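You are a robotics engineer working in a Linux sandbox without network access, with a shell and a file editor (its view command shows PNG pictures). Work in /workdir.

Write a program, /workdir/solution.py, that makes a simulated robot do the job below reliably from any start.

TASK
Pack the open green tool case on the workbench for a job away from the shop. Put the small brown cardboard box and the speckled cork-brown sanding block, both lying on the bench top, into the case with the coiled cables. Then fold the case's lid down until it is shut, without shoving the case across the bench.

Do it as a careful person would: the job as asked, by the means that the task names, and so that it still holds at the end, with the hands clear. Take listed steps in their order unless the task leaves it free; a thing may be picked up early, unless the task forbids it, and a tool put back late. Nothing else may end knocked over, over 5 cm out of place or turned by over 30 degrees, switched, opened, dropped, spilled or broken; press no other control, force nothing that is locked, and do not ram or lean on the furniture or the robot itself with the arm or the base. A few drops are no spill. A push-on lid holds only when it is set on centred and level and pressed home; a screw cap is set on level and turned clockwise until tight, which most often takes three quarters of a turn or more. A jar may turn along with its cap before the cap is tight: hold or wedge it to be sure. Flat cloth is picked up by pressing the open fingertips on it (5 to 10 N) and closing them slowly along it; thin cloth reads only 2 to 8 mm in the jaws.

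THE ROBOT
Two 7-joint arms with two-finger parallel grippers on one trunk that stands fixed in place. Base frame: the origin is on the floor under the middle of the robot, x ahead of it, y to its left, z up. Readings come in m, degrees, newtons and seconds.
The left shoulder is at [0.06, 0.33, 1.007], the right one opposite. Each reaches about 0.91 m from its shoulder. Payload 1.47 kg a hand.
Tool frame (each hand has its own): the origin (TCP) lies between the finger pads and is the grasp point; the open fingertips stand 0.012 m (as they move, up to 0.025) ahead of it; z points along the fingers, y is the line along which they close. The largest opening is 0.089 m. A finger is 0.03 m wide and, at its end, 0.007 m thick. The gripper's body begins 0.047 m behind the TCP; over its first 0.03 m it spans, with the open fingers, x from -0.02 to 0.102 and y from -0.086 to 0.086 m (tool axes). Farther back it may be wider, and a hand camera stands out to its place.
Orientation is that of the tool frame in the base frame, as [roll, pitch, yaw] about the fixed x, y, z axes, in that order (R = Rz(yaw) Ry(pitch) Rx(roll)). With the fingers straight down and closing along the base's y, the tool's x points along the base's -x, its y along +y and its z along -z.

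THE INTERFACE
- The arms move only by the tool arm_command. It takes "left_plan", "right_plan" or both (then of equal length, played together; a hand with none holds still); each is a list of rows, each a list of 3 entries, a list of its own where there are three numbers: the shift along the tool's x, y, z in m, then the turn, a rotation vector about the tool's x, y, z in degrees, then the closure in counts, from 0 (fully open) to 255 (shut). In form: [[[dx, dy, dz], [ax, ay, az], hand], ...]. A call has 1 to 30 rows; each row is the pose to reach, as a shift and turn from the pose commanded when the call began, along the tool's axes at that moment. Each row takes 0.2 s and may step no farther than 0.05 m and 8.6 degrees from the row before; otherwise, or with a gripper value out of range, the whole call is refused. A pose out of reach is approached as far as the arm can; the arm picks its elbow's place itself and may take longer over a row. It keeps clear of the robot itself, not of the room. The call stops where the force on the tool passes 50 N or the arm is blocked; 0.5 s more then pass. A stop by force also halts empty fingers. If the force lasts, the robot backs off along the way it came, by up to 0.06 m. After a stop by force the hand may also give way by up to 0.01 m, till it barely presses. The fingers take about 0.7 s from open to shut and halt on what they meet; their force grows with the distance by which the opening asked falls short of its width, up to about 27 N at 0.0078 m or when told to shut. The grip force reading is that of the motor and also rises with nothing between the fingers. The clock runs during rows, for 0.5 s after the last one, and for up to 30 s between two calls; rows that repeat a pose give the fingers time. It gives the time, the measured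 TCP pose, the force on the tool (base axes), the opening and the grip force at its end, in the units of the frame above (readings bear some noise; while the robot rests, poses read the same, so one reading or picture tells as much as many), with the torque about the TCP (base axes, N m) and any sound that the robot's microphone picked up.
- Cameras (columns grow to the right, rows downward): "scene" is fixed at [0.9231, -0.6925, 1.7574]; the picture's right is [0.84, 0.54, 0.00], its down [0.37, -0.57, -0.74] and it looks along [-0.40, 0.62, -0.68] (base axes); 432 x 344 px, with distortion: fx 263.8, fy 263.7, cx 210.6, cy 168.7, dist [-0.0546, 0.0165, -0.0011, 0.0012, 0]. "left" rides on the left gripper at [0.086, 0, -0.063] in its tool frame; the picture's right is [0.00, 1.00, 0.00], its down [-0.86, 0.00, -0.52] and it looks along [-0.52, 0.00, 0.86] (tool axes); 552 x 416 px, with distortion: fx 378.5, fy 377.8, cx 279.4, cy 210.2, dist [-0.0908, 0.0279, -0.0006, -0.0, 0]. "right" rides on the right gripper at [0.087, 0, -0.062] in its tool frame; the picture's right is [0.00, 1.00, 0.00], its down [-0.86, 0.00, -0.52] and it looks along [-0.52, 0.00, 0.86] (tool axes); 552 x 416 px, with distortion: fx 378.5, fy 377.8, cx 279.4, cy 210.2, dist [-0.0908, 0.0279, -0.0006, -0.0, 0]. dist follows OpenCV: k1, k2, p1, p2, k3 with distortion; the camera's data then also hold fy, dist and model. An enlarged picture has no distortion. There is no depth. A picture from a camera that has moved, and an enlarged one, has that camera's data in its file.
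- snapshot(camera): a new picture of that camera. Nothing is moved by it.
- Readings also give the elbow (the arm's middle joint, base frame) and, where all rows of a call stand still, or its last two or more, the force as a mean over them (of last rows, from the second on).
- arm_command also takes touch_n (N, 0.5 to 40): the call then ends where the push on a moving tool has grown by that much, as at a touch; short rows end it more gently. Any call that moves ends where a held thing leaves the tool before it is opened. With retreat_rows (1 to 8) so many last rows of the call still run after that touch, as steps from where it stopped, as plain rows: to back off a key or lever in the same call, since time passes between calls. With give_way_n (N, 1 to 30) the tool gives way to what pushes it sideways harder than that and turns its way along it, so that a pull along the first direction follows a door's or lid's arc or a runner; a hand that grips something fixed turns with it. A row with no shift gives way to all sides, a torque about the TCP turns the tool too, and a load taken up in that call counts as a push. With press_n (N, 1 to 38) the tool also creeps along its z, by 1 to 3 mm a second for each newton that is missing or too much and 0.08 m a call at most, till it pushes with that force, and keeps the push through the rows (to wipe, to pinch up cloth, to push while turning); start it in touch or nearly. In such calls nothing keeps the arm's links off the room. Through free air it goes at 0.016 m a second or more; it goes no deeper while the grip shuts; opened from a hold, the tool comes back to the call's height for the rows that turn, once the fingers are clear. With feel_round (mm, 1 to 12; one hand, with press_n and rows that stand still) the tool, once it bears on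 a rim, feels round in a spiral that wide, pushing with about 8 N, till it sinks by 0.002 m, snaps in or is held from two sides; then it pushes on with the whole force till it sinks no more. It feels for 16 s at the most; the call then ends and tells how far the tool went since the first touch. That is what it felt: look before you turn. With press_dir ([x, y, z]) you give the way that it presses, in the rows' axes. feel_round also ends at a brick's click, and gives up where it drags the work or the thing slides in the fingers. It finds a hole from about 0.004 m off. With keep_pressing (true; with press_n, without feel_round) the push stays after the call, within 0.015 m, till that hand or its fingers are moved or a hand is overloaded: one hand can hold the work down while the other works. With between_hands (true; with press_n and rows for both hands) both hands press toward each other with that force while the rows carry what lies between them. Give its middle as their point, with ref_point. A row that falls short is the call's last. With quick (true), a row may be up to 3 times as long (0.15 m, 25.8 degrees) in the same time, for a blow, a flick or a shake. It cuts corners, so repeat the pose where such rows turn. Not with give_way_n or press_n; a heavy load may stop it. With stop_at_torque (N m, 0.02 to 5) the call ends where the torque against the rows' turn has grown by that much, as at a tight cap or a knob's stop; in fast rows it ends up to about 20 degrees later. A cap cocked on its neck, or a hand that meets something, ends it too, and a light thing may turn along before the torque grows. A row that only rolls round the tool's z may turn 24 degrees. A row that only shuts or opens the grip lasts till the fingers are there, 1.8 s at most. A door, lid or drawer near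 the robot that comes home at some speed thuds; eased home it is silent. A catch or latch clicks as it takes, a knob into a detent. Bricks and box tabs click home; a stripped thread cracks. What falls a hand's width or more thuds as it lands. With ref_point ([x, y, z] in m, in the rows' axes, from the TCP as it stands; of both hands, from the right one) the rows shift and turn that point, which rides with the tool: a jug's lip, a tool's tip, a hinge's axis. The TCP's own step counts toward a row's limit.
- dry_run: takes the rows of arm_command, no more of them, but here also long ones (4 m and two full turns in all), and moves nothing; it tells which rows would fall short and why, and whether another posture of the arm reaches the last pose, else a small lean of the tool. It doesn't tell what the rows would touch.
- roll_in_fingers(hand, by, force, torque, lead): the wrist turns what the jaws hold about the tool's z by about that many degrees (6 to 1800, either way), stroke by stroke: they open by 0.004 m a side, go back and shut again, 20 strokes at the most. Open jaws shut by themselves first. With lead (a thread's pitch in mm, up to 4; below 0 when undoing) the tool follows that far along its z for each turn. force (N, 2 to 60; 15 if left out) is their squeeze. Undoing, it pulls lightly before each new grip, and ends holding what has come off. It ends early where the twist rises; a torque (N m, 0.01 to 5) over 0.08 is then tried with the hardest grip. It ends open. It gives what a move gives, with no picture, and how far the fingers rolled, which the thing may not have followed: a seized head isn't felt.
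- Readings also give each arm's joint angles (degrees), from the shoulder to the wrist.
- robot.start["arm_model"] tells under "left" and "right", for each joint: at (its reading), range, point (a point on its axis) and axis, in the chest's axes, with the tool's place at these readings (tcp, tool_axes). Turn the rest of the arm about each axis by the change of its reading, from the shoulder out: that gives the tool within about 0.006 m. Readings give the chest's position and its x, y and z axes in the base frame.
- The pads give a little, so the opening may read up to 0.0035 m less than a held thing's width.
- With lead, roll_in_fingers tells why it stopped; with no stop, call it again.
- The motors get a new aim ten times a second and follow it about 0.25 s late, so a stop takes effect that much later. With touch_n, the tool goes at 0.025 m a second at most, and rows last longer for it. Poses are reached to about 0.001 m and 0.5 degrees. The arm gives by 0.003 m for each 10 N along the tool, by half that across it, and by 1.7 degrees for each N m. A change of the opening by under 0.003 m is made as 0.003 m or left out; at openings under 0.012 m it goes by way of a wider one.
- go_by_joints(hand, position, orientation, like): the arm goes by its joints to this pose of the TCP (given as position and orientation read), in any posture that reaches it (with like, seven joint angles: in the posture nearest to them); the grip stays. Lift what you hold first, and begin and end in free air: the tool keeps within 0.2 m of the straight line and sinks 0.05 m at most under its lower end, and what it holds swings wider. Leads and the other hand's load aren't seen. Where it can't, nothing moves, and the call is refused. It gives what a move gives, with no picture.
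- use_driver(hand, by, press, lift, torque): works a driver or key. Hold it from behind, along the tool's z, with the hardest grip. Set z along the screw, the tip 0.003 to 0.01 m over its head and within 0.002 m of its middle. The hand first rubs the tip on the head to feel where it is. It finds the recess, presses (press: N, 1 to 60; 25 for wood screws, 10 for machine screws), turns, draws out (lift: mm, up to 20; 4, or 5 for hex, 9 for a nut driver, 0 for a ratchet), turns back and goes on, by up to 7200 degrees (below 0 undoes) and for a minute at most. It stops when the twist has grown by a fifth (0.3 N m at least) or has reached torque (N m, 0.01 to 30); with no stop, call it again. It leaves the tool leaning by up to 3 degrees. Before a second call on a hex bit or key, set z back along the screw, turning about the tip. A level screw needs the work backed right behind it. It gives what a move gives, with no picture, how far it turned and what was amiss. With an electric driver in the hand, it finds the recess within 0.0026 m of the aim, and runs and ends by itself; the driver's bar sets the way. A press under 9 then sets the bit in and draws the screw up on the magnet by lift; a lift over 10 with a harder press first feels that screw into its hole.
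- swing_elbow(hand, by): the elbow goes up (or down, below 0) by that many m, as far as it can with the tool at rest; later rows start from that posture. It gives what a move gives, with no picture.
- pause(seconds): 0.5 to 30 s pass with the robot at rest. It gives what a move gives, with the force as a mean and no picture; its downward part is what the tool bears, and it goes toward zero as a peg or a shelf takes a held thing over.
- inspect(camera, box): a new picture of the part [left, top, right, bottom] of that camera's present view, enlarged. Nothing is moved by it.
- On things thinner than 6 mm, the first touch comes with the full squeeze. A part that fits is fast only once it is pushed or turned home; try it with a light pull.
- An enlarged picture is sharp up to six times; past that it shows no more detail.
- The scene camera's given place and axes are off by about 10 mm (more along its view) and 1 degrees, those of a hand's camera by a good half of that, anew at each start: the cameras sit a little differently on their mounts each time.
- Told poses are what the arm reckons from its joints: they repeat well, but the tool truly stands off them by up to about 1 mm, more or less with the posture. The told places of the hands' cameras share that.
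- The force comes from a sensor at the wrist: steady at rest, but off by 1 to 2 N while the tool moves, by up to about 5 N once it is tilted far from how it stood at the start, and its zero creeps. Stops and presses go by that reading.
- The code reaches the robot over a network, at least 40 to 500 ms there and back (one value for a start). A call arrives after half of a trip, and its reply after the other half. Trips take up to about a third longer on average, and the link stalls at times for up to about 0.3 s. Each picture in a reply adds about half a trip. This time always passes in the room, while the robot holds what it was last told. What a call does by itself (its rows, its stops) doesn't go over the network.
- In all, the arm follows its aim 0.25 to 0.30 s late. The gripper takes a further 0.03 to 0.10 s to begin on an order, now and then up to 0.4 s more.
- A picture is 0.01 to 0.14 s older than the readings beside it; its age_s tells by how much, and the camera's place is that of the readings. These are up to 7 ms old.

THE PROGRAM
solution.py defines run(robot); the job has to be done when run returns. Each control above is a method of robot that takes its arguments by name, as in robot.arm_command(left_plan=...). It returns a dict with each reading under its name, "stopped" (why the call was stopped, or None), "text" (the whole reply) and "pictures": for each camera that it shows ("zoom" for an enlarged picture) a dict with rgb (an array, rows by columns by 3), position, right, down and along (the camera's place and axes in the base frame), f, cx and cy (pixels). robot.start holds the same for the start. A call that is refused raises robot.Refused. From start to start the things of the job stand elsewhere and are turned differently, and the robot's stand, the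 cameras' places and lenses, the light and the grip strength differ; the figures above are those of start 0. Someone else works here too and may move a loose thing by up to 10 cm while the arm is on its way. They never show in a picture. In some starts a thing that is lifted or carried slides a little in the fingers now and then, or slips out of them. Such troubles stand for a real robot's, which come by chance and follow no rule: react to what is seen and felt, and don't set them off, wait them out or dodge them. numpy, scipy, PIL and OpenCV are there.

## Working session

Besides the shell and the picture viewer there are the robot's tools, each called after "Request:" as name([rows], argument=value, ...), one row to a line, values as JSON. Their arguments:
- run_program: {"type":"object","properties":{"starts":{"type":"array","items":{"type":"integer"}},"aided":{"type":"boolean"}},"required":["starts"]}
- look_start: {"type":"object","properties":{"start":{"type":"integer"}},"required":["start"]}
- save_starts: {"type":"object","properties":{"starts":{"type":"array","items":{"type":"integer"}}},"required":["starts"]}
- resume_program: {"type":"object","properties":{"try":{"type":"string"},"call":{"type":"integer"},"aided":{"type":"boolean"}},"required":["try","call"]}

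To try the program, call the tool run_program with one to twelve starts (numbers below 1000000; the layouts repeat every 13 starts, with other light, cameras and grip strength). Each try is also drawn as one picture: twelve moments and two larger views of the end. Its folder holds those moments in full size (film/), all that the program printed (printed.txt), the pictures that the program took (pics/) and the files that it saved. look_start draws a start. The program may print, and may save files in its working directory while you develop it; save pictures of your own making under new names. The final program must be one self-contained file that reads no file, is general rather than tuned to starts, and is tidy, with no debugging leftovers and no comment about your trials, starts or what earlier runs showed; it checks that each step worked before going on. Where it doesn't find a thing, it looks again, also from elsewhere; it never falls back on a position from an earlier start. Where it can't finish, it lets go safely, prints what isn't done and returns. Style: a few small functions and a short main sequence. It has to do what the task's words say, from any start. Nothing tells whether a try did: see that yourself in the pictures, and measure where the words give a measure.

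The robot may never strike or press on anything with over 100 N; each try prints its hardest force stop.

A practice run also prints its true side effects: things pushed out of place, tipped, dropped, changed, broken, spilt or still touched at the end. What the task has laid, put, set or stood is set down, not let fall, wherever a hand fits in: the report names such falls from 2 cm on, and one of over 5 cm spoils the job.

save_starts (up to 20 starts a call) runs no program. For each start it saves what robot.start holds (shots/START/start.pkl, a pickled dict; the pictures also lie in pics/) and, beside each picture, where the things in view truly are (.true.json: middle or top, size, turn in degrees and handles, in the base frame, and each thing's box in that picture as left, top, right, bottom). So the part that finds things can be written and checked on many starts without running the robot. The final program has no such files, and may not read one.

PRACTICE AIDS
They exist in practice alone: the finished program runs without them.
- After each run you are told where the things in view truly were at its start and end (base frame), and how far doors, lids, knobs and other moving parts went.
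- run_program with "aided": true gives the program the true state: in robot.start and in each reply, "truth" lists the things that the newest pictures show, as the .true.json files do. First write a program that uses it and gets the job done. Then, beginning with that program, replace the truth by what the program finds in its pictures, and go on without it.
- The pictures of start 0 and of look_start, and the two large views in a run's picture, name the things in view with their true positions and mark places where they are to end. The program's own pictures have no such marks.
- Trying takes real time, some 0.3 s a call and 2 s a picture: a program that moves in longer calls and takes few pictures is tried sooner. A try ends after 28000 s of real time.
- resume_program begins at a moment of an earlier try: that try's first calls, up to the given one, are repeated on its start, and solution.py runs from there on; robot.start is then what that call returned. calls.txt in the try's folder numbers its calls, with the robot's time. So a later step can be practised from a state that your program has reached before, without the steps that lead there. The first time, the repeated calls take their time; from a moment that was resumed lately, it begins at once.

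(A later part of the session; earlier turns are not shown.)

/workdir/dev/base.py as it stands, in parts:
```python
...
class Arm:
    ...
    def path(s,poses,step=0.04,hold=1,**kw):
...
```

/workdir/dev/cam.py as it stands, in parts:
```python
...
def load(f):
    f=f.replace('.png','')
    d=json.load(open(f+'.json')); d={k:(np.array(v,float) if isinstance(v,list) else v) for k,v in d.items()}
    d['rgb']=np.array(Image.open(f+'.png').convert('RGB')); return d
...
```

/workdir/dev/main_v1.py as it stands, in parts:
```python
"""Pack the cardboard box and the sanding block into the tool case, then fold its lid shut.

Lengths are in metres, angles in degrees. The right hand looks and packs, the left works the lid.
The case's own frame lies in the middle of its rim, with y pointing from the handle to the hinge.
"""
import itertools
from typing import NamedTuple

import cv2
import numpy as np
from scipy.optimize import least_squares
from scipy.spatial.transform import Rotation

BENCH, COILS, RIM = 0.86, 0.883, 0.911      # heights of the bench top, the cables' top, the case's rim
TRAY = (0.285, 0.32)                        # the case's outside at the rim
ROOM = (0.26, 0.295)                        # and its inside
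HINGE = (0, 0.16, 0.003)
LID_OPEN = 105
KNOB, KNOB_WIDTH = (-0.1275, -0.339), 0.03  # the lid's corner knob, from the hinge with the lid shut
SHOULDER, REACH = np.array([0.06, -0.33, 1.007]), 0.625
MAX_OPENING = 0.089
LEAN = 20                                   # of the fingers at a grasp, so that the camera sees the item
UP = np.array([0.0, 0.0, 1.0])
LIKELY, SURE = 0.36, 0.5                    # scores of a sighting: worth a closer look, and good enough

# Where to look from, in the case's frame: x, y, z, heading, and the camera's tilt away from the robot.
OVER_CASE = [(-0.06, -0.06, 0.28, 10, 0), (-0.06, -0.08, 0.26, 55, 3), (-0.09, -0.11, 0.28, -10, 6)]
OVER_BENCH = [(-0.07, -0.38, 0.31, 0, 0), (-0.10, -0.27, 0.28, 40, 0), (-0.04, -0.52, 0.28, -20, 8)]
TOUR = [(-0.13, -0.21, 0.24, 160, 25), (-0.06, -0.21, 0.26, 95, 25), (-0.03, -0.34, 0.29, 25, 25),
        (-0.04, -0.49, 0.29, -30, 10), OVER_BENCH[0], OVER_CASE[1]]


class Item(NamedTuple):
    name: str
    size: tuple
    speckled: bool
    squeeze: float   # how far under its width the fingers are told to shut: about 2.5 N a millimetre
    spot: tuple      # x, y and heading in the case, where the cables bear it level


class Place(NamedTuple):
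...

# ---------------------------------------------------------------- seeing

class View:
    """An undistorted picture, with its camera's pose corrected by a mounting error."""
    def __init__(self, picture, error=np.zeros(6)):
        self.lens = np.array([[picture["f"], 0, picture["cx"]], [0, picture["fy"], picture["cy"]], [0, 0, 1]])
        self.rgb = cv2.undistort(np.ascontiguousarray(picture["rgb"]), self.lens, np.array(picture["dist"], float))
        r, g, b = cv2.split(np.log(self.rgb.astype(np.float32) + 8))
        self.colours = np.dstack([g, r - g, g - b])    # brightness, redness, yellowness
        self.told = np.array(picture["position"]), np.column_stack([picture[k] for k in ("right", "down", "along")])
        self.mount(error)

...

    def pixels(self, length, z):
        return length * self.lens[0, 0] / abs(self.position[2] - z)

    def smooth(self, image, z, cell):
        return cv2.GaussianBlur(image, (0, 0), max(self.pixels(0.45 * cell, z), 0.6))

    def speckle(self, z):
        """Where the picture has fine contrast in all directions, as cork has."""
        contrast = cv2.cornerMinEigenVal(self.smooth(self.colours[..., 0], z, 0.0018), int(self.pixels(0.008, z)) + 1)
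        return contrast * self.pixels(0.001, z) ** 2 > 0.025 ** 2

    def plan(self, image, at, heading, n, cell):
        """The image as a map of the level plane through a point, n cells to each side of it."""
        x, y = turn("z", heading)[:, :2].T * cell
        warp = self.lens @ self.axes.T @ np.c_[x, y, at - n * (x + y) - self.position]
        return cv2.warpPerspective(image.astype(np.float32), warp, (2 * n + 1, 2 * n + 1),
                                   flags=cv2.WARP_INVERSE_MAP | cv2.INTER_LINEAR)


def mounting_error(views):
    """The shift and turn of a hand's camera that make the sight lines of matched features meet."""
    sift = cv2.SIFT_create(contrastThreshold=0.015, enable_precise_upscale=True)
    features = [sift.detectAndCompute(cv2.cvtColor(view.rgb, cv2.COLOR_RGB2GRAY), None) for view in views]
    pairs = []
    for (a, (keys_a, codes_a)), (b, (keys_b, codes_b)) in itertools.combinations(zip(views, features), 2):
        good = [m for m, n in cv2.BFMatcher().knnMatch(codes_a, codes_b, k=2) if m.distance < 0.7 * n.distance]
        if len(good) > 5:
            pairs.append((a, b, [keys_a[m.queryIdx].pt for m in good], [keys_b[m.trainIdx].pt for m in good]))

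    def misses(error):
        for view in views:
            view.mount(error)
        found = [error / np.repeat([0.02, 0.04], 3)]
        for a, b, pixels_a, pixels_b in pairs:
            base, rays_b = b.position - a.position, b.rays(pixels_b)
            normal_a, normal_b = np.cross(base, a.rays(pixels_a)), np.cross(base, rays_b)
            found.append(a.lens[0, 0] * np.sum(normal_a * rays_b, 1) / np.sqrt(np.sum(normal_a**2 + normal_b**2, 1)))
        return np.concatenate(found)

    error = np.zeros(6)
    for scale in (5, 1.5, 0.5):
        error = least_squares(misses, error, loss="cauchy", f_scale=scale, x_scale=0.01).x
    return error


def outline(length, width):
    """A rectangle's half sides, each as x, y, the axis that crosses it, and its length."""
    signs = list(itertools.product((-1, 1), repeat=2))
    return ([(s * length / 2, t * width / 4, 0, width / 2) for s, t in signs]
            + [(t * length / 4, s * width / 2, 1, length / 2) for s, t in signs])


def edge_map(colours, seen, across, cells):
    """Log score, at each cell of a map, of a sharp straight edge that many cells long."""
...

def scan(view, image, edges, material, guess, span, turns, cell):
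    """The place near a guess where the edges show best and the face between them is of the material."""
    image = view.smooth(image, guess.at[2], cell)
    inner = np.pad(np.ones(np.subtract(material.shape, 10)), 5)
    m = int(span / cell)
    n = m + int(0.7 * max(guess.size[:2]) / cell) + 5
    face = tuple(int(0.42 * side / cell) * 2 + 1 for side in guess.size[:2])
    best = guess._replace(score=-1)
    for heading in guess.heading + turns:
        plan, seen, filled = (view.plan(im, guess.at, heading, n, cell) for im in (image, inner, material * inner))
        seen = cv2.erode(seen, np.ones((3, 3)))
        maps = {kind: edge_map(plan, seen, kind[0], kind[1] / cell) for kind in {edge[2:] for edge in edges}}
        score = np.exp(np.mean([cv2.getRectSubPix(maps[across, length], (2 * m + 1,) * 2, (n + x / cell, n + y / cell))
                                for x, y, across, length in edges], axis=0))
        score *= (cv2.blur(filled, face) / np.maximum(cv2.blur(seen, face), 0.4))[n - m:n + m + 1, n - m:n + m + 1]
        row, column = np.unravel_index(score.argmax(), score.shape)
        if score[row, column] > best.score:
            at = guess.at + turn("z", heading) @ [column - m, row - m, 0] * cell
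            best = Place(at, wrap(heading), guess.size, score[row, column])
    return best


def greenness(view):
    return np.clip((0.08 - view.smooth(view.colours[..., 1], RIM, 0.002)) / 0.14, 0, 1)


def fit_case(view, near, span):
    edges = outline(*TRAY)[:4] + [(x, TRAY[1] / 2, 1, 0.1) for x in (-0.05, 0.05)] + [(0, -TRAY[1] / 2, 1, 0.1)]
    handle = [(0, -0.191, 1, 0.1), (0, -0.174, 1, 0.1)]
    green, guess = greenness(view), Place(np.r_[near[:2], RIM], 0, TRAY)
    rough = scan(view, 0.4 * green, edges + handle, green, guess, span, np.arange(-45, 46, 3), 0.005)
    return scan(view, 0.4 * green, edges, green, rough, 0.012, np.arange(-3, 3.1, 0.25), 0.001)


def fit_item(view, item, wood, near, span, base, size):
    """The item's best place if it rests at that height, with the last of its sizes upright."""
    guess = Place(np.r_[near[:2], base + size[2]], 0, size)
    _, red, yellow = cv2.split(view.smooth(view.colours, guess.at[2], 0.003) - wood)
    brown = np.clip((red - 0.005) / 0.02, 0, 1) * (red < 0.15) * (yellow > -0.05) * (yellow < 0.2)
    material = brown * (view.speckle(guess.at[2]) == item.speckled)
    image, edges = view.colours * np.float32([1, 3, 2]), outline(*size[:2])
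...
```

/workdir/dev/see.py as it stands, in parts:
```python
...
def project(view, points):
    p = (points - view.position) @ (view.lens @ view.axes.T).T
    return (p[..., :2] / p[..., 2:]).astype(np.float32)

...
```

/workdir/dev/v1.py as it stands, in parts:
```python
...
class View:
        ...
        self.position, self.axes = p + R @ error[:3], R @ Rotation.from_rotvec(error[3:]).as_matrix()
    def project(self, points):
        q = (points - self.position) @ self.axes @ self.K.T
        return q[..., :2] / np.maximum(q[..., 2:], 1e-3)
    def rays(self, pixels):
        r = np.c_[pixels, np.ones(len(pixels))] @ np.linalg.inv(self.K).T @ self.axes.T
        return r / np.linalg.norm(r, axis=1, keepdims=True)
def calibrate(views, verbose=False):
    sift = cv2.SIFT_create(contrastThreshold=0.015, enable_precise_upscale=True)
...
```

View /workdir/pics/m5.png

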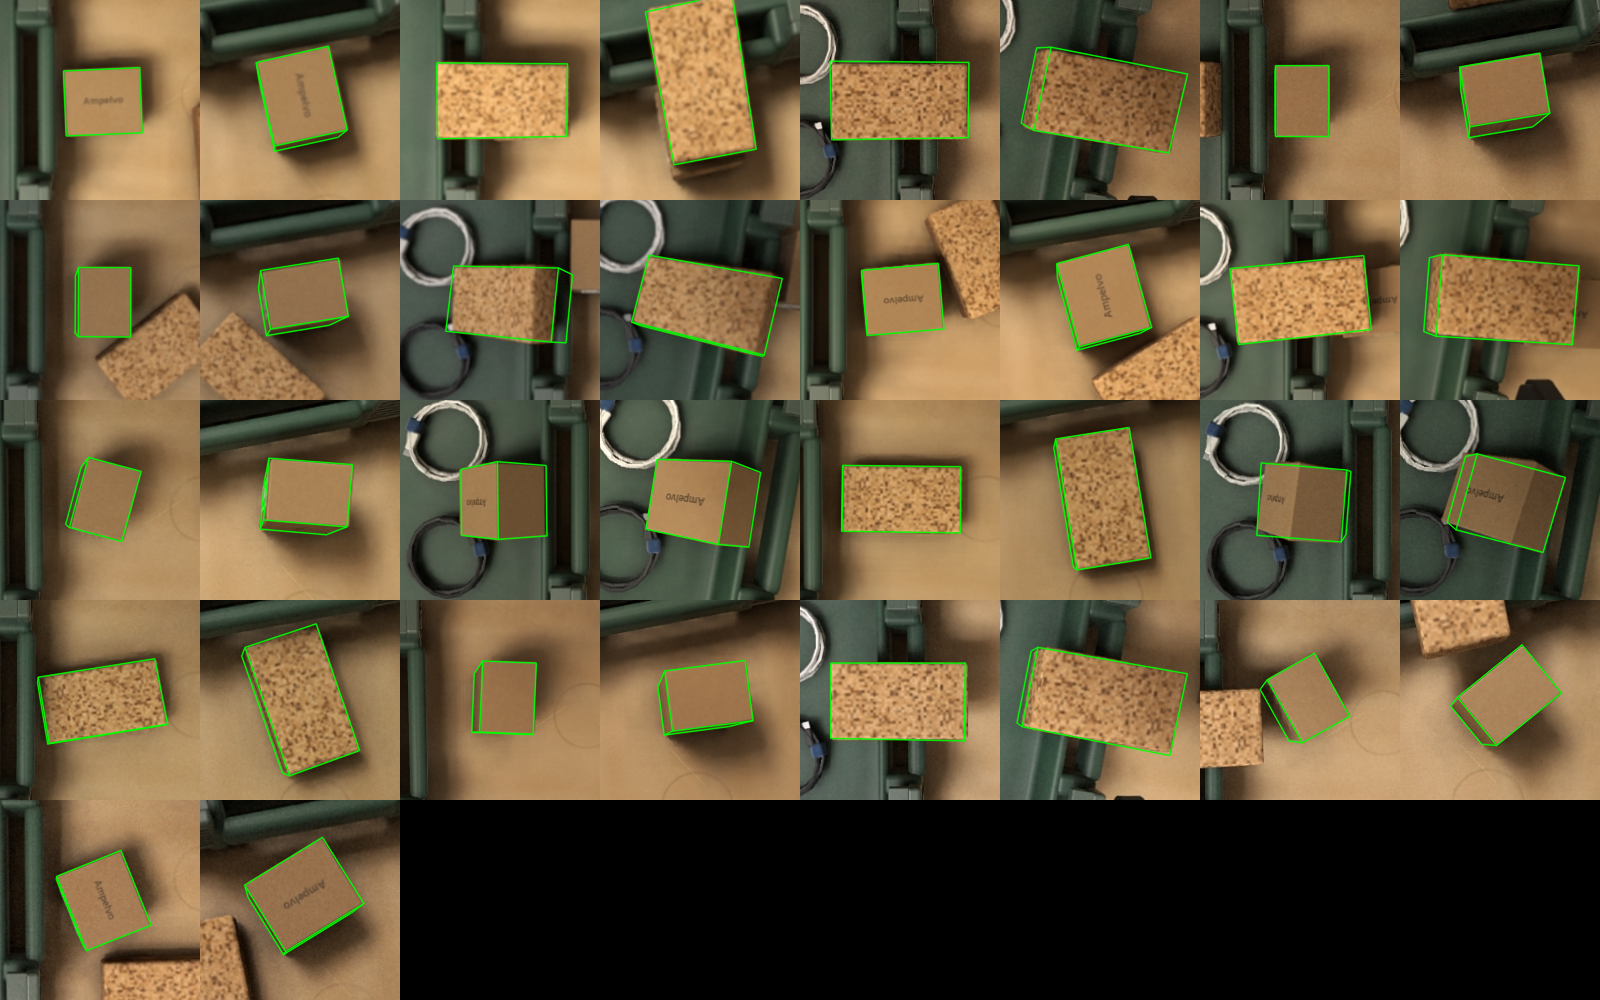

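```bash
cd /workdir && python - <<'E'
old=open('dev/main_v1.py').read()
def part(a,b): return old[old.index(a):old.index(b)]
head='''"""Pack the cardboard box and the sanding block into the tool case, then fold its lid shut.

Lengths are in metres, angles in degrees. The right hand looks and packs, the left works the lid.
The case's own frame lies in the middle of its rim, with y pointing from the handle to the hinge.
"""
import itertools
from typing import NamedTuple

import cv2
import numpy as np
from scipy.optimize import least_squares
from scipy.spatial.transform import Rotation

BENCH, COILS, RIM = 0.86, 0.883, 0.911      # heights of the bench top, the cables' top, the case's rim
CARRY = 0.945                               # and of a carried item's underside
TRAY, ROOM = (0.285, 0.32), (0.26, 0.295)   # the case's outside and inside
HINGE, LID_OPEN = (0, 0.16, 0.003), 105
KNOB, KNOB_WIDTH = (-0.1275, -0.339), 0.03  # the lid's corner knob, from the hinge with the lid shut
SHOULDER, REACH = np.array([0.06, -0.33, 1.007]), 0.625
MAX_OPENING, PLAY = 0.089, 0.016            # of the fingers, and their play around an item
LIKELY, SURE = 0.3, 0.5                     # scores of a sighting: worth a closer look, and good enough

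# What the hand keeps off, in the case's frame: middle and size.
SOLIDS = [((0, 0, -0.101), (2, 2, 0.1)),                                        # bench
          ((0, 0, -0.048), (*TRAY, 0.01)),                                      # floor of the case
          ((0, -0.171, -0.025), (0.285, 0.047, 0.054)),                         # front wall and handle
          ((0, 0.154, -0.025), (0.285, 0.013, 0.054)),                          # back wall
          ((0, 0.22, 0.15), (0.285, 0.1, 0.4)),                                 # open lid
          ((0.24, -0.45, -0.025), (0.2, 0.5, 0.05)),                            # the bench's busy side
          *[((s * 0.136, 0, -0.025), (0.013, 0.32, 0.054)) for s in (-1, 1)],   # side walls
          *[((s * 0.092, -0.18, 0), (0.04, 0.04, 0.046)) for s in (-1, 1)]]     # latches

# Where to look from, in the case's frame: x, y, z, heading, and the camera's tilt away from the robot.
OVER_CASE = [(-0.06, -0.06, 0.28, 10, 0), (-0.06, -0.08, 0.26, 55, 3), (-0.09, -0.11, 0.28, -10, 6)]
OVER_BENCH = [(-0.07, -0.38, 0.31, 0, 0), (-0.06, -0.22, 0.26, 10, 0), (-0.04, -0.52, 0.28, -20, 8)]
TOUR = [(-0.13, -0.21, 0.24, 160, 25), (-0.06, -0.21, 0.26, 95, 25), (-0.03, -0.34, 0.29, 25, 25),
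        (-0.04, -0.49, 0.29, -30, 10), OVER_BENCH[0], OVER_CASE[1]]

# The middles of a cube's faces and edges, its corners, and the 24 ways to lay it down.
GRID = np.array(list(itertools.product((-1.0, 0.0, 1.0), repeat=3)))
FACES, EDGES, CORNERS = (GRID[abs(GRID).sum(1) == n] for n in (1, 2, 3))
WAYS = Rotation.create_group("O").as_matrix().round()


class Item(NamedTuple):
    name: str
    size: tuple
    speckled: bool   # cork all over, or else plain card with print on its top
    squeeze: float   # how far under its width the fingers are told to shut: about 2.5 N a millimetre
    spot: tuple      # x, y and heading in the case, where the cables bear it level


class Place(NamedTuple):
    """A cuboid in the room: its middle, its axes, its size along them, and how well it was seen."""
    at: np.ndarray
    axes: np.ndarray
    size: np.ndarray
    score: float = 0.0

    def point(self, *offset):
        return self.at + self.axes @ offset

    def local(self, points):
        return (points - self.at) @ self.axes

    def corners(self):
        return self.at + CORNERS * self.size / 2 @ self.axes.T

    def renamed(self, way):
        """The same cuboid, with other faces called its top and front."""
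        return self._replace(axes=self.axes @ way, size=self.size @ abs(way))

    def lifted(self, by):
        return self._replace(at=self.at + (0, 0, by))


class Unfinished(Exception):
    pass


ITEMS = [Item("cardboard box", (0.07, 0.06, 0.045), False, 0.0045, (-0.055, 0.06, 45)),
         Item("sanding block", (0.11, 0.062, 0.03), True, 0.015, (0.0, -0.06, 0))]


def turn(axes, degrees):
    return Rotation.from_euler(axes, degrees, degrees=True).as_matrix()


def facing(heading, lean=0):
    """Fingers down with the camera's side toward the heading, their tips leaning that way."""
    return turn("z", heading) @ np.diag([1.0, -1.0, -1.0]) @ turn("y", lean)


def heading_of(vector):
    return np.degrees(np.arctan2(vector[1], vector[0]))


def within(case, points):
    return bool(np.all(abs(case.local(points)[..., :2]) < np.divide(ROOM, 2)))


'''
view=part("# ------------------------------------------------------------"+"---- seeing","    def plan(")
view=view.replace('''    def pixels(self, length, z):
        return length * self.lens[0, 0] / abs(self.position[2] - z)
''','''    def project(self, points):
        seen = (points - self.position) @ self.axes @ self.lens.T
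        return np.float32(seen[..., :2] / seen[..., 2:])

    def pixels(self, length, z):
        return length * self.lens[0, 0] / abs(self.position[2] - z)
''')
view=view[:view.index("    def speckle")]+'''    def greenness(self):
        return np.clip((0.08 - self.smooth(self.colours[..., 1], RIM, 0.002)) / 0.14, 0, 1)

    def material(self, item, wood, z):
        """Where the picture is a little redder than the bench, and as speckled or plain as the item."""
        _, red, yellow = cv2.split(self.smooth(self.colours, z, 0.003) - wood)
        brown = np.clip((red - 0.005) / 0.02, 0, 1) * (red < 0.15) * (yellow > -0.05) * (yellow < 0.2)
        contrast = cv2.cornerMinEigenVal(self.smooth(self.colours[..., 0], z, 0.0018), int(self.pixels(0.008, z)) + 1)
        return brown * ((contrast * self.pixels(0.001, z) ** 2 > 0.025 ** 2) == item.speckled)

    def plan(self, image, at, axes, n, cell):
        """The image as a map of the plane through a point, n cells to each side of it."""
        x, y = axes[:, :2].T * cell
        warp = self.lens @ self.axes.T @ np.c_[x, y, at - n * (x + y) - self.position]
        return cv2.warpPerspective(image.astype(np.float32), warp, (2 * n + 1, 2 * n + 1),
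                                   flags=cv2.WARP_INVERSE_MAP | cv2.INTER_LINEAR)


'''
view=view.replace("self.colours = np.dstack([g, r - g, g - b])    # brightness, redness, yellowness","self.colours = np.dstack([g, r - g, g - b])    # brightness, redness, yellowness\n        self.vivid = self.colours * np.float32([1, 3, 2])")
see=part("def mounting_error","def scan(")+'''def scan(view, image, edges, material, guess, span, turns, cell):
    """The level face near a guess whose edges show best and that is of the material."""
    image = view.smooth(image, guess.at[2], cell)
    inner = np.pad(np.ones(np.subtract(material.shape, 10)), 5)
    m = int(span / cell)
    n = m + int(0.7 * max(guess.size[:2]) / cell) + 5
    face = tuple(int(0.42 * side / cell) * 2 + 1 for side in guess.size[:2])
    best = guess._replace(score=-1)
    for axes in (guess.axes @ turn("z", angle) for angle in turns):
        plan, seen, filled = (view.plan(im, guess.at, axes, n, cell) for im in (image, inner, material * inner))
        seen = cv2.erode(seen, np.ones((3, 3)))
        maps = {kind: edge_map(plan, seen, kind[0], kind[1] / cell) for kind in {edge[2:] for edge in edges}}
        score = np.exp(np.mean([cv2.getRectSubPix(maps[across, length], (2 * m + 1,) * 2, (n + x / cell, n + y / cell))
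                                for x, y, across, length in edges], axis=0))
        score *= (cv2.blur(filled, face) / np.maximum(cv2.blur(seen, face), 0.4))[n - m:n + m + 1, n - m:n + m + 1]
        row, column = np.unravel_index(score.argmax(), score.shape)
        if score[row, column] > best.score:
            best = Place(guess.at + axes @ [column - m, row - m, 0] * cell, axes, guess.size, score[row, column])
    return best


def fit_case(view, near, span):
    edges = outline(*TRAY)[:4] + [(x, TRAY[1] / 2, 1, 0.1) for x in (-0.05, 0.05)] + [(0, -TRAY[1] / 2, 1, 0.1)]
    handle = [(0, -0.191, 1, 0.1), (0, -0.174, 1, 0.1)]
    green, guess = view.greenness(), Place(np.r_[near[:2], RIM], np.eye(3), np.r_[TRAY, 0])
    rough = scan(view, 0.4 * green, edges + handle, green, guess, span, np.arange(-45, 46, 3), 0.005)
    return scan(view, 0.4 * green, edges, green, rough, 0.012, np.arange(-3, 3.1, 0.25), 0.001)


def sightings(view, item, wood):
    """The item's likeliest level places in a view, one for each face that may be on top, best first."""
    found = []
    for way in np.eye(3), turn("x", 90).round(), turn("y", 90).round():
        size = item.size @ abs(way)
        top = BENCH + 0.005 + size[2]
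        height = view.position[2] - top
        guess = Place(view.position - view.axes[:, 2] * height / view.axes[2, 2], np.eye(3), size)
        face = scan(view, view.vivid, outline(*size[:2]), view.material(item, wood, top), guess,
                    0.7 * height, range(0, 180, 5), 0.003)
        found.append(face.lifted(-size[2] / 2).renamed(way.T))
    return sorted(found, key=lambda place: -place.score)


def likeness(view, image, material, size, at, axes, slack):
    """For many poses of a cuboid, how well the faces in sight show their edges and material."""
    def drawn(points):
        return view.project(at[:, None] + (points.reshape(-1, 3) * size / 2) @ axes.transpose(0, 2, 1))

    def read(picture, pixels):
        return cv2.remap(picture, pixels.reshape(len(at), -1, 2), None, cv2.INTER_LINEAR, None, cv2.BORDER_REPLICATE)

    lines = drawn(EDGES[:, None] + (EDGES == 0)[:, None] * np.linspace(-0.85, 0.85, 8)[:, None]).reshape(-1, 12, 8, 2)
    across = (lines[:, :, -1:] - lines[:, :, :1])[..., ::-1] * np.float32([1, -1])
    across *= slack / (np.linalg.norm(across, axis=-1, keepdims=True) + 0.001)
    bands = [read(image, lines + k * across).reshape(-1, 12, 2, 4, 3).mean(3) for k in (-3, -1, 1, 3)]
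    before, step, after = np.linalg.norm(np.diff(bands, axis=0), axis=-1)
    step = np.maximum(step - np.minimum(before, after), 0)
    edged = np.exp(np.log((step / (step + 0.08)).mean(-1) + 0.1) @ (EDGES @ FACES.T == 1) / 4)
    filled = read(material, drawn(FACES[:, None] + (FACES == 0)[:, None] * GRID * 0.7)).reshape(-1, 6, 27).mean(-1)
    eye = np.einsum("ni,nij->nj", view.position - at, axes)
    shown = np.maximum(eye @ FACES.T / (abs(FACES) @ size / 2) - 1, 1e-6) ** 1.5
    return np.average(edged * (0.1 + 0.9 * filled), axis=1, weights=shown)


def fit_item(views, item, wood, guesses, spread):
    """The pose that suits all the views best, by a search that narrows down from around the guesses."""
    random, size, z = np.random.default_rng(0), guesses[0].size, guesses[0].at[2]
    maps = [(view, view.smooth(view.vivid, z, 0.002), np.float32(view.material(item, wood, z))) for view in views]
    at, axes = (np.repeat([guess[k] for guess in guesses], 8, axis=0) for k in (0, 1))
    for spread in np.geomspace(spread, 0.03, 22):
        steps = random.normal(0, spread, (len(at), 24, 6)) * (random.random((len(at), 24, 6)) < 0.6)
        steps[:, 0] = 0
        at = (at[:, None] + 0.015 * steps[..., :3]).reshape(-1, 3)
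        axes = np.repeat(axes, 24, axis=0) @ Rotation.from_rotvec(0.4 * steps[..., 3:].reshape(-1, 3)).as_matrix()
        scores = np.prod([likeness(*seen, size, at, axes, 0.8 + 5 * spread) for seen in maps], axis=0)
        winners = scores.reshape(-1, 24).argmax(1) + np.arange(0, len(scores), 24)
        winners = winners[np.argsort(-scores[winners])][:max(8, int(0.85 * len(winners)))]
        at, axes, scores = at[winners], axes[winners], scores[winners]
    return Place(at[0], axes[0], size, scores[0] ** (1 / len(views)))


def also_leaning(guesses):
    """The guesses, and the best one as if it leant on something to any side."""
    leaning = [guesses[0]._replace(axes=guess.axes @ turn(axis, angle))
               for guess in guesses[:2] for axis in "xyz" for angle in (-40, 40)]
    return guesses + leaning


def shows_print(view, place):
    """Whether a dark line of print runs along the middle of the place's top face."""
    rows = view.plan(view.colours[..., 0], place.point(0, 0, place.size[2] / 2), place.axes, 18, 0.001).mean(1)
    return -np.convolve(rows, np.repeat([-1, 2, -1], 7) / 14, "valid").min() > 0.05


'''
open('dev/new_top.py','w').write(head+view+see)
E
cat > dev/ts.py <<'E'
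import sys,glob,pickle,time,importlib,os
sys.path.insert(0,'/workdir/dev')
M=importlib.import_module(os.environ.get('M','new_top')); globals().update(vars(M)); __name__=sys.argv[1] if len(sys.argv)>1 else 'lib'
def draw(view, place, colour=(0,255,0)):
    im = view.rgb[..., ::-1].copy(); half = place.size / 2; eye = place.local(view.position)
    for e in EDGES:
        if (eye * e > half).any():
            a, b = view.project(place.at + np.array([(e + s * (e == 0)) * half for s in (-1, 1)]) @ place.axes.T)
            cv2.line(im, tuple(int(x*16) for x in a), tuple(int(x*16) for x in b), colour, 1, cv2.LINE_AA, 4)
    return im
def samples():
    for f in sorted(glob.glob('/workdir/runs/014_*/drops.pkl')):
        for d in pickle.load(open(f,'rb')):
            t=[t for s in d['shots'] for t in (s[1] or []) if t['name']==d['item']][0]
            yield f.split('/')[-2][9:]+d['item'][:1], [i for i in ITEMS if i.name==d['item']][0], [View(s[0],d['error']) for s in d['shots']], d['wood'], d['case'], t
def partner(views,t):
    ok=[v for v in views if (abs(v.project(np.array(t['centre']))-[276,190])<[200,140]).all()]
    return max(ok,key=lambda v:np.linalg.norm(v.position-views[1].position))
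def inkiness(view, place):
    rows = view.plan(view.colours[..., 0], place.point(0, 0, place.size[2] / 2), place.axes, 18, 0.001).mean(1)
    return -np.convolve(rows, np.repeat([-1, 2, -1], 7) / 14, "valid").min()
def inks(views,p):
    out=[]
    for v in views:
        q=p if p.local(v.position)[2]>0 else p.renamed(turn('x',180).round())
        e=q.local(v.position)-[0,0,q.size[2]/2]
        if (abs(v.project(q.at)-[276,208])<[240,170]).all(): out.append('%d:%.2f'%(np.degrees(np.arcsin(e[2]/np.linalg.norm(e))),inkiness(v,q)))
    return ' '.join(out)
if __name__=='drops':
    res={}
    for name,item,views,wood,case,t in samples():
        t0=time.time(); g=sightings(views[1],item,wood); t1=time.time()
        p=fit_item([views[1],partner(views,t)],item,wood,also_leaning(g),1.0); t2=time.time(); res[name]=tuple(p)
        print(name,'seed %.2f score %.2f'%(g[0].score,p.score),'err',np.round((p.at-t['centre'])*1000).astype(int),'tilt %d/%d'%(np.degrees(np.arccos(abs(p.axes[2,2]))),t['tilt']),'%.1fs %.1fs'%(t1-t0,t2-t1), '' if item.speckled else inks(views,p),flush=True)
    pickle.dump(res,open('/workdir/dev/drop_fits.pkl','wb'))
if __name__=='normal':
    cal=pickle.load(open('/workdir/dev/cal.pkl','rb'))
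    for s in range(1,13):
        d=pickle.load(open(f'/workdir/runs/008_start{s}/log.pkl','rb'))
        V=lambda i:View(d[i]['pic'],cal[s])
        c=[t for t in d[0]['truth'] if t['name']=='small tool case'][0]['top']
        v=V(7); wood=np.median(v.plan(v.colours,np.array([c[0],c[1]-0.4,BENCH]),np.eye(3),60,0.002),axis=(0,1))
        for i,e in enumerate(d):
            if e['tag']=='low' and d[i-2]['tag']=='survey':
                ts=[[t for t in d[j]['truth'] if t['name'] in ('cardboard box','sanding block')] for j in (i-2,i)]
                t=min(ts[1],key=lambda t:np.linalg.norm(np.array(t['centre'])-e['pose'][0])); item=[x for x in ITEMS if x.name==t['name']][0]
                t0=[x for x in ts[0] if x['name']==t['name']][0]
                g=sightings(V(i-2),item,wood); p=fit_item([V(i-2),V(i-1)],item,wood,also_leaning(g),1.0); q=fit_item([V(i-2),V(i)],item,wood,[p],0.2)
                f=lambda p,t:'s%.2f %s t%d y%d'%(p.score,np.round((p.at-t['centre'])*1000).astype(int),np.degrees(np.arccos(abs(p.axes[2,2]))),(heading_of(p.axes[:,0])-t['yaw']+90)%180-90)
                print(s,item.name[0],'seed %.2f'%g[0].score,f(p,t0),'| low',f(q,t),'MOVED' if np.linalg.norm(np.subtract(t0['centre'],t['centre']))>0.01 else '','' if item.speckled else inks([V(i-2),V(i-1),V(i)],p),flush=True)
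E
(python dev/ts.py drops > /tmp/a.txt 2>&1 &) ; python dev/ts.py normal; cat /tmp/a.txt
```

```text
1 c seed 0.70 s0.60 [-2  1 -3] t3 y0 | low s0.47 [ 0 -1 -1] t1 y0  76:0.13 74:0.13 65:0.08
1 s seed 0.82 s0.64 [ 1  2 -1] t2 y0 | low s0.49 [ 1  1 -4] t3 y0  
2 c seed 0.73 s0.55 [ 0 -1 -1] t0 y0 | low s0.24 [-25  57   4] t3 y0 MOVED 86:0.13 71:0.17 63:0.05
2 s seed 0.81 s0.61 [-1  0 -3] t5 y0 | low s0.51 [ 1  1 -7] t10 y0  
3 c seed 0.77 s0.58 [ 0  2 -2] t1 y0 | low s0.23 [58 -6 -3] t0 y0 MOVED 73:0.11 70:0.14 60:0.03
3 s seed 0.82 s0.68 [ 1  1 -8] t3 y0 | low s0.48 [ 0  0 -7] t9 y0  
4 c seed 0.78 s0.59 [-1  1  0] t1 y0 | low s0.49 [-1  1  1] t9 y0  70:0.10 70:0.14 60:0.14
4 s seed 0.82 s0.61 [ 2  1 -1] t5 y0 | low s0.45 [1 0 1] t8 y0  
5 c seed 0.61 s0.48 [-1  1 -1] t1 y1 | low s0.38 [-1  2  1] t2 y0  81:0.15 68:0.11 57:0.09
5 s seed 0.83 s0.63 [-2  2 -3] t4 y0 | low s0.48 [-1  1 -5] t2 y0  
6 c seed 0.67 s0.57 [1 0 2] t4 y-1 | low s0.51 [1 0 0] t2 y-1  81:0.15 67:0.11 58:0.11
6 s seed 0.82 s0.68 [ 0  0 -8] t5 y0 | low s0.51 [ -1  -2 -10] t7 y0  
7 c seed 0.63 s0.61 [-1 -1 -2] t1 y0 | low s0.14 [-63  -5  -4] t2 y0 MOVED 73:0.16 70:0.12 61:0.01
7 s seed 0.87 s0.70 [ 0  0 -4] t5 y0 | low s0.54 [-1  0 -3] t1 y0  
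8 c seed 0.66 s0.52 [ 0 -1  0] t0 y0 | low s0.43 [0 0 2] t0 y0  80:0.14 70:0.18 60:0.19
8 s seed 0.82 s0.62 [ 1  1 -3] t0 y0 | low s0.19 [ 34 -58   3] t2 y-4 MOVED 
9 c seed 0.65 s0.51 [0 1 0] t1 y0 | low s0.48 [0 1 0] t1 y0  82:0.14 72:0.12 63:0.10
9 s seed 0.79 s0.39 [  1 -30 -20] t67 y-2 | low s0.40 [ -4 -22 -21] t69 y-5  
10 c seed 0.73 s0.53 [2 0 0] t3 y0 | low s0.48 [1 0 1] t3 y0  80:0.13 68:0.13 59:0.12
10 s seed 0.77 s0.61 [ 0  2 -5] t3 y-1 | low s0.44 [ 0  1 -3] t3 y-1  
11 c seed 0.83 s0.56 [1 2 1] t2 y0 | low s0.47 [0 2 0] t0 y0  66:0.09 74:0.10 65:0.08
11 s seed 0.76 s0.55 [-2  2 -6] t3 y0 | low s0.46 [-1  2 -7] t4 y0  
12 c seed 0.72 s0.57 [1 2 1] t4 y0 | low s0.52 [1 1 2] t1 y0  77:0.13 70:0.13 61:0.13
12 s seed 0.79 s0.61 [ 0  1 -3] t5 y0 | low s0.45 [-1  1 -4] t1 y0  
0c seed 0.79 score 0.72 err [ 0  0 -2] tilt 3/0 0.5s 0.9s 79:0.13 85:0.13 76:0.13 61:0.13 81:0.13
0s seed 0.77 score 0.78 err [ 0  0 -4] tilt 2/5 0.5s 0.9s 
1s seed 0.80 score 0.83 err [-1  1 -5] tilt 5/3 0.5s 0.9s 
1c seed 0.84 score 0.83 err [ 1  2 -3] tilt 88/90 0.5s 0.9s 8:0.02 1:0.10 6:0.10 26:0.03 -1:0.01
10c seed 0.86 score 0.72 err [-2  1 -1] tilt 89/90 0.5s 0.9s 10:0.01 3:0.02 3:0.06 27:0.01 -2:0.01
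10s seed 0.82 score 0.80 err [-1 -6 -9] tilt 23/39 0.5s 0.9s 
2c seed 0.75 score 0.74 err [ 1  1 -2] tilt 1/0 0.4s 0.9s 73:0.16 82:0.15 78:0.14 57:0.15 81:0.15
2s seed 0.79 score 0.78 err [ 1  1 -8] tilt 3/3 0.5s 0.9s 
3c seed 0.78 score 0.67 err [-1  1 -2] tilt 89/90 0.5s 0.9s 9:0.04 3:0.04 6:0.08 -1:0.01
4c seed 0.85 score 0.80 err [ 0  0 -2] tilt 47/47 0.4s 0.9s 32:0.17 24:0.16 53:0.17 20:0.16
4s seed 0.84 score 0.85 err [ 1  1 -6] tilt 0/0 0.5s 0.9s 
5c seed 0.86 score 0.78 err [ 0  0 -2] tilt 50/51 0.5s 0.9s 29:0.18 22:0.16 50:0.17 16:0.15
5s seed 0.86 score 0.77 err [-1  1 -4] tilt 5/0 0.5s 0.9s 
6c seed 0.79 score 0.62 err [ 0  0 -4] tilt 89/90 0.5s 1.2s 13:0.01 6:0.00 0:0.07 0:0.01
8s seed 0.75 score 0.81 err [ 0  1 -7] tilt 5/3 0.5s 1.0s 
8c seed 0.82 score 0.69 err [ 3 -2 -3] tilt 84/90 0.5s 0.9s 8:0.04 3:0.09 -1:0.01 1:0.03
9c seed 0.71 score 0.67 err [-1  0 -1] tilt 3/0 0.5s 1.0s 76:0.15 81:0.14 75:0.14 77:0.14
```

```bash
cd /workdir && python - <<'E'
s=open('dev/new_top.py').read()
s=s.replace("across *= slack / (np","across *= view.pixels(slack, at[0, 2]) / (np").replace("0.8 + 5 * spread","0.001 + 0.004 * spread")
s=s.replace('''    shown = np.maximum(eye @ FACES.T / (abs(FACES) @ size / 2) - 1, 1e-6) ** 1.5
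    return np.average(edged * (0.1 + 0.9 * filled), axis=1, weights=shown)''','''    shown = np.maximum(eye @ FACES.T / (abs(FACES) @ size / 2) - 1, 1e-6)
    return np.average(edged, 1, shown ** 1.5) * np.average(0.1 + 0.9 * filled, 1, shown)''')
open('dev/new_top.py','w').write(s)
t=open('dev/ts.py').read()
t=t.replace("p=fit_item([views[1],partner(views,t)],item,wood,also_leaning(g),1.0)","p=both([views[1],partner(views,t)],item,wood,g)").replace("p=fit_item([V(i-2),V(i-1)],item,wood,also_leaning(g),1.0)","p=both([V(i-2),V(i-1)],item,wood,g)")
t=t.replace("def inkiness","""def both(views,item,wood,g):
    a,b=fit_item(views,item,wood,g,0.25),fit_item(views,item,wood,also_leaning(g),1.0)
    print('[%.2f %.2f]'%(a.score,b.score),end=' ')
    return a if a.score*1.02>b.score else b
def inkiness""").replace(",'' if item.speckled else inks([V(i-2),V(i-1),V(i)],p)","").replace(", '' if item.speckled else inks(views,p)","")
open('dev/ts.py','w').write(t)
E
(python dev/ts.py drops > /tmp/a.txt 2>&1 &) ; python dev/ts.py normal; cat /tmp/a.txt
```

```text
[0.68 0.68] 1 c seed 0.70 s0.68 [-2  1 -2] t2 y1 | low s0.57 [-2  0 -3] t2 y0 
[0.78 0.78] 1 s seed 0.82 s0.78 [ 0  0 -5] t6 y0 | low s0.63 [ 0  1 -5] t3 y0 
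[0.67 0.67] 2 c seed 0.73 s0.67 [-1 -1 -1] t3 y-1 | low s0.31 [-27  55   4] t8 y1 MOVED
[0.75 0.75] 2 s seed 0.81 s0.75 [-2  0 -1] t6 y0 | low s0.71 [ 0  1 -7] t8 y0 
[0.68 0.68] 3 c seed 0.77 s0.68 [ 0  1 -1] t1 y0 | low s0.31 [60 -4  1] t5 y-1 MOVED
[0.80 0.79] 3 s seed 0.82 s0.80 [ 0  1 -7] t6 y0 | low s0.62 [ 0  0 -9] t7 y0 
[0.68 0.68] 4 c seed 0.78 s0.68 [-1  1  0] t1 y0 | low s0.62 [-2  4 -1] t16 y0 
[0.76 0.77] 4 s seed 0.82 s0.76 [-1  0 -4] t2 y0 | low s0.60 [-1  0 -3] t3 y0 
[0.58 0.58] 5 c seed 0.61 s0.58 [-1  0  0] t2 y1 | low s0.47 [-2  0  1] t4 y1 
[0.79 0.79] 5 s seed 0.83 s0.79 [-1  1 -3] t3 y0 | low s0.63 [ 1  1 -2] t10 y0 
[0.66 0.66] 6 c seed 0.67 s0.66 [-1  0 -1] t2 y-2 | low s0.66 [ 0  1 -1] t1 y0 
[0.81 0.81] 6 s seed 0.82 s0.81 [-1  0 -6] t1 y1 | low s0.74 [  2  -3 -13] t8 y-1 
[0.69 0.68] 7 c seed 0.63 s0.69 [-1  0 -1] t1 y0 | low s0.19 [-62  -5  -6] t2 y0 MOVED
[0.82 0.82] 7 s seed 0.87 s0.82 [ 0  0 -5] t1 y0 | low s0.64 [ 0  0 -3] t2 y0 
[0.65 0.65] 8 c seed 0.66 s0.65 [ 3  0 -1] t6 y0 | low s0.57 [ 2  0 -1] t3 y0 
[0.72 0.73] 8 s seed 0.82 s0.73 [ 0  0 -4] t3 y0 | low s0.23 [ 36 -55 -10] t13 y-3 MOVED
[0.62 0.62] 9 c seed 0.65 s0.62 [-1  1 -1] t1 y0 | low s0.64 [0 1 0] t2 y1 
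[0.47 0.54] 9 s seed 0.79 s0.54 [-3 -4 -3] t17 y1 | low s0.48 [-3 -2 -1] t17 y0 
[0.61 0.61] 10 c seed 0.73 s0.61 [ 0 -2 -3] t7 y0 | low s0.60 [-1 -1 -2] t5 y0 
[0.74 0.74] 10 s seed 0.77 s0.74 [ 0  1 -3] t3 y-1 | low s0.55 [ 0  0 -1] t7 y-1 
[0.66 0.66] 11 c seed 0.83 s0.66 [ 0  3 -1] t2 y-1 | low s0.63 [ 0  3 -2] t1 y0 
[0.68 0.69] 11 s seed 0.76 s0.68 [-2  1 -7] t2 y0 | low s0.64 [-1  1 -9] t3 y0 
[0.67 0.67] 12 c seed 0.72 s0.67 [0 1 1] t1 y0 | low s0.67 [1 1 1] t1 y0 
[0.75 0.75] 12 s seed 0.79 s0.75 [-1  1 -4] t3 y0 | low s0.64 [ 1 -2 -7] t12 y-1 
[0.78 0.78] 0c seed 0.79 score 0.78 err [ 0  1 -2] tilt 2/0 0.5s 1.2s
[0.69 0.88] 0s seed 0.77 score 0.88 err [ 0  0 -6] tilt 4/5 0.5s 1.3s
[0.75 0.90] 1s seed 0.80 score 0.90 err [-1  1 -5] tilt 5/3 0.5s 1.2s
[0.86 0.86] 1c seed 0.84 score 0.86 err [ 1  1 -3] tilt 89/90 0.5s 1.2s
[0.76 0.76] 10c seed 0.86 score 0.76 err [ 0 -1  0] tilt 88/90 0.5s 1.2s
[0.78 0.87] 10s seed 0.82 score 0.87 err [-2  0  0] tilt 38/39 0.5s 1.2s
[0.79 0.79] 2c seed 0.75 score 0.79 err [ 2  1 -2] tilt 3/0 0.5s 1.2s
[0.70 0.87] 2s seed 0.79 score 0.87 err [ 1  0 -9] tilt 4/3 0.5s 1.2s
[0.73 0.73] 3c seed 0.78 score 0.73 err [ 4 -2 -2] tilt 86/90 0.4s 1.2s
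[0.70 0.87] 4c seed 0.85 score 0.87 err [ 0  0 -1] tilt 47/47 0.4s 1.2s
[0.90 0.90] 4s seed 0.84 score 0.90 err [ 2  1 -7] tilt 4/0 0.5s 1.4s
[0.69 0.85] 5c seed 0.86 score 0.85 err [ 0  0 -1] tilt 50/51 0.4s 1.1s
[0.84 0.84] 5s seed 0.86 score 0.84 err [-1  0 -4] tilt 4/0 0.5s 1.2s
[0.70 0.70] 6c seed 0.79 score 0.70 err [ 0  0 -5] tilt 89/90 0.5s 1.2s
[0.72 0.89] 8s seed 0.75 score 0.89 err [ 0  1 -7] tilt 6/3 0.5s 1.2s
[0.74 0.75] 8c seed 0.82 score 0.74 err [ 1 -4 -2] tilt 82/90 0.5s 1.1s
[0.73 0.74] 9c seed 0.71 score 0.73 err [1 0 0] tilt 3/0 0.4s 1.1s
```

```bash
cd /workdir && sed -i 's/(0.11, 0.062, 0.03), True/(0.108, 0.06, 0.028), True/' dev/new_top.py && cat > /tmp/v.py <<'E'
import sys; sys.path.insert(0,'/workdir/dev'); sys.argv=sys.argv[:1]
from ts import *
cal=pickle.load(open('/workdir/dev/cal.pkl','rb')); ims=[]
for s,k in ((9,1),(5,0)):
    d=pickle.load(open(f'/workdir/runs/008_start{s}/log.pkl','rb')); V=lambda i:View(d[i]['pic'],cal[s])
    c=[t for t in d[0]['truth'] if t['name']=='small tool case'][0]['top']
    v=V(7); wood=np.median(v.plan(v.colours,np.array([c[0],c[1]-0.4,BENCH]),np.eye(3),60,0.002),axis=(0,1))
    i=[i for i,e in enumerate(d) if e['tag']=='low'][-k]; item=ITEMS[k]
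    t=[t for t in d[i]['truth'] if t['name']==item.name][0]; p=Place(np.array(t['centre']),turn('z',t['yaw']),np.array(item.size))
    for j in (i-2,i-1,i):
        v=V(j); m=v.material(item,wood,0.89)
        ims.append(np.vstack([draw(v,p),np.dstack([m*255]*3).astype(np.uint8)]))
cv2.imwrite('/workdir/pics/m6.png',cv2.resize(np.hstack(ims),None,fx=0.55,fy=0.55,interpolation=cv2.INTER_AREA))
E
python /tmp/v.py
```

```text
(no output)
```

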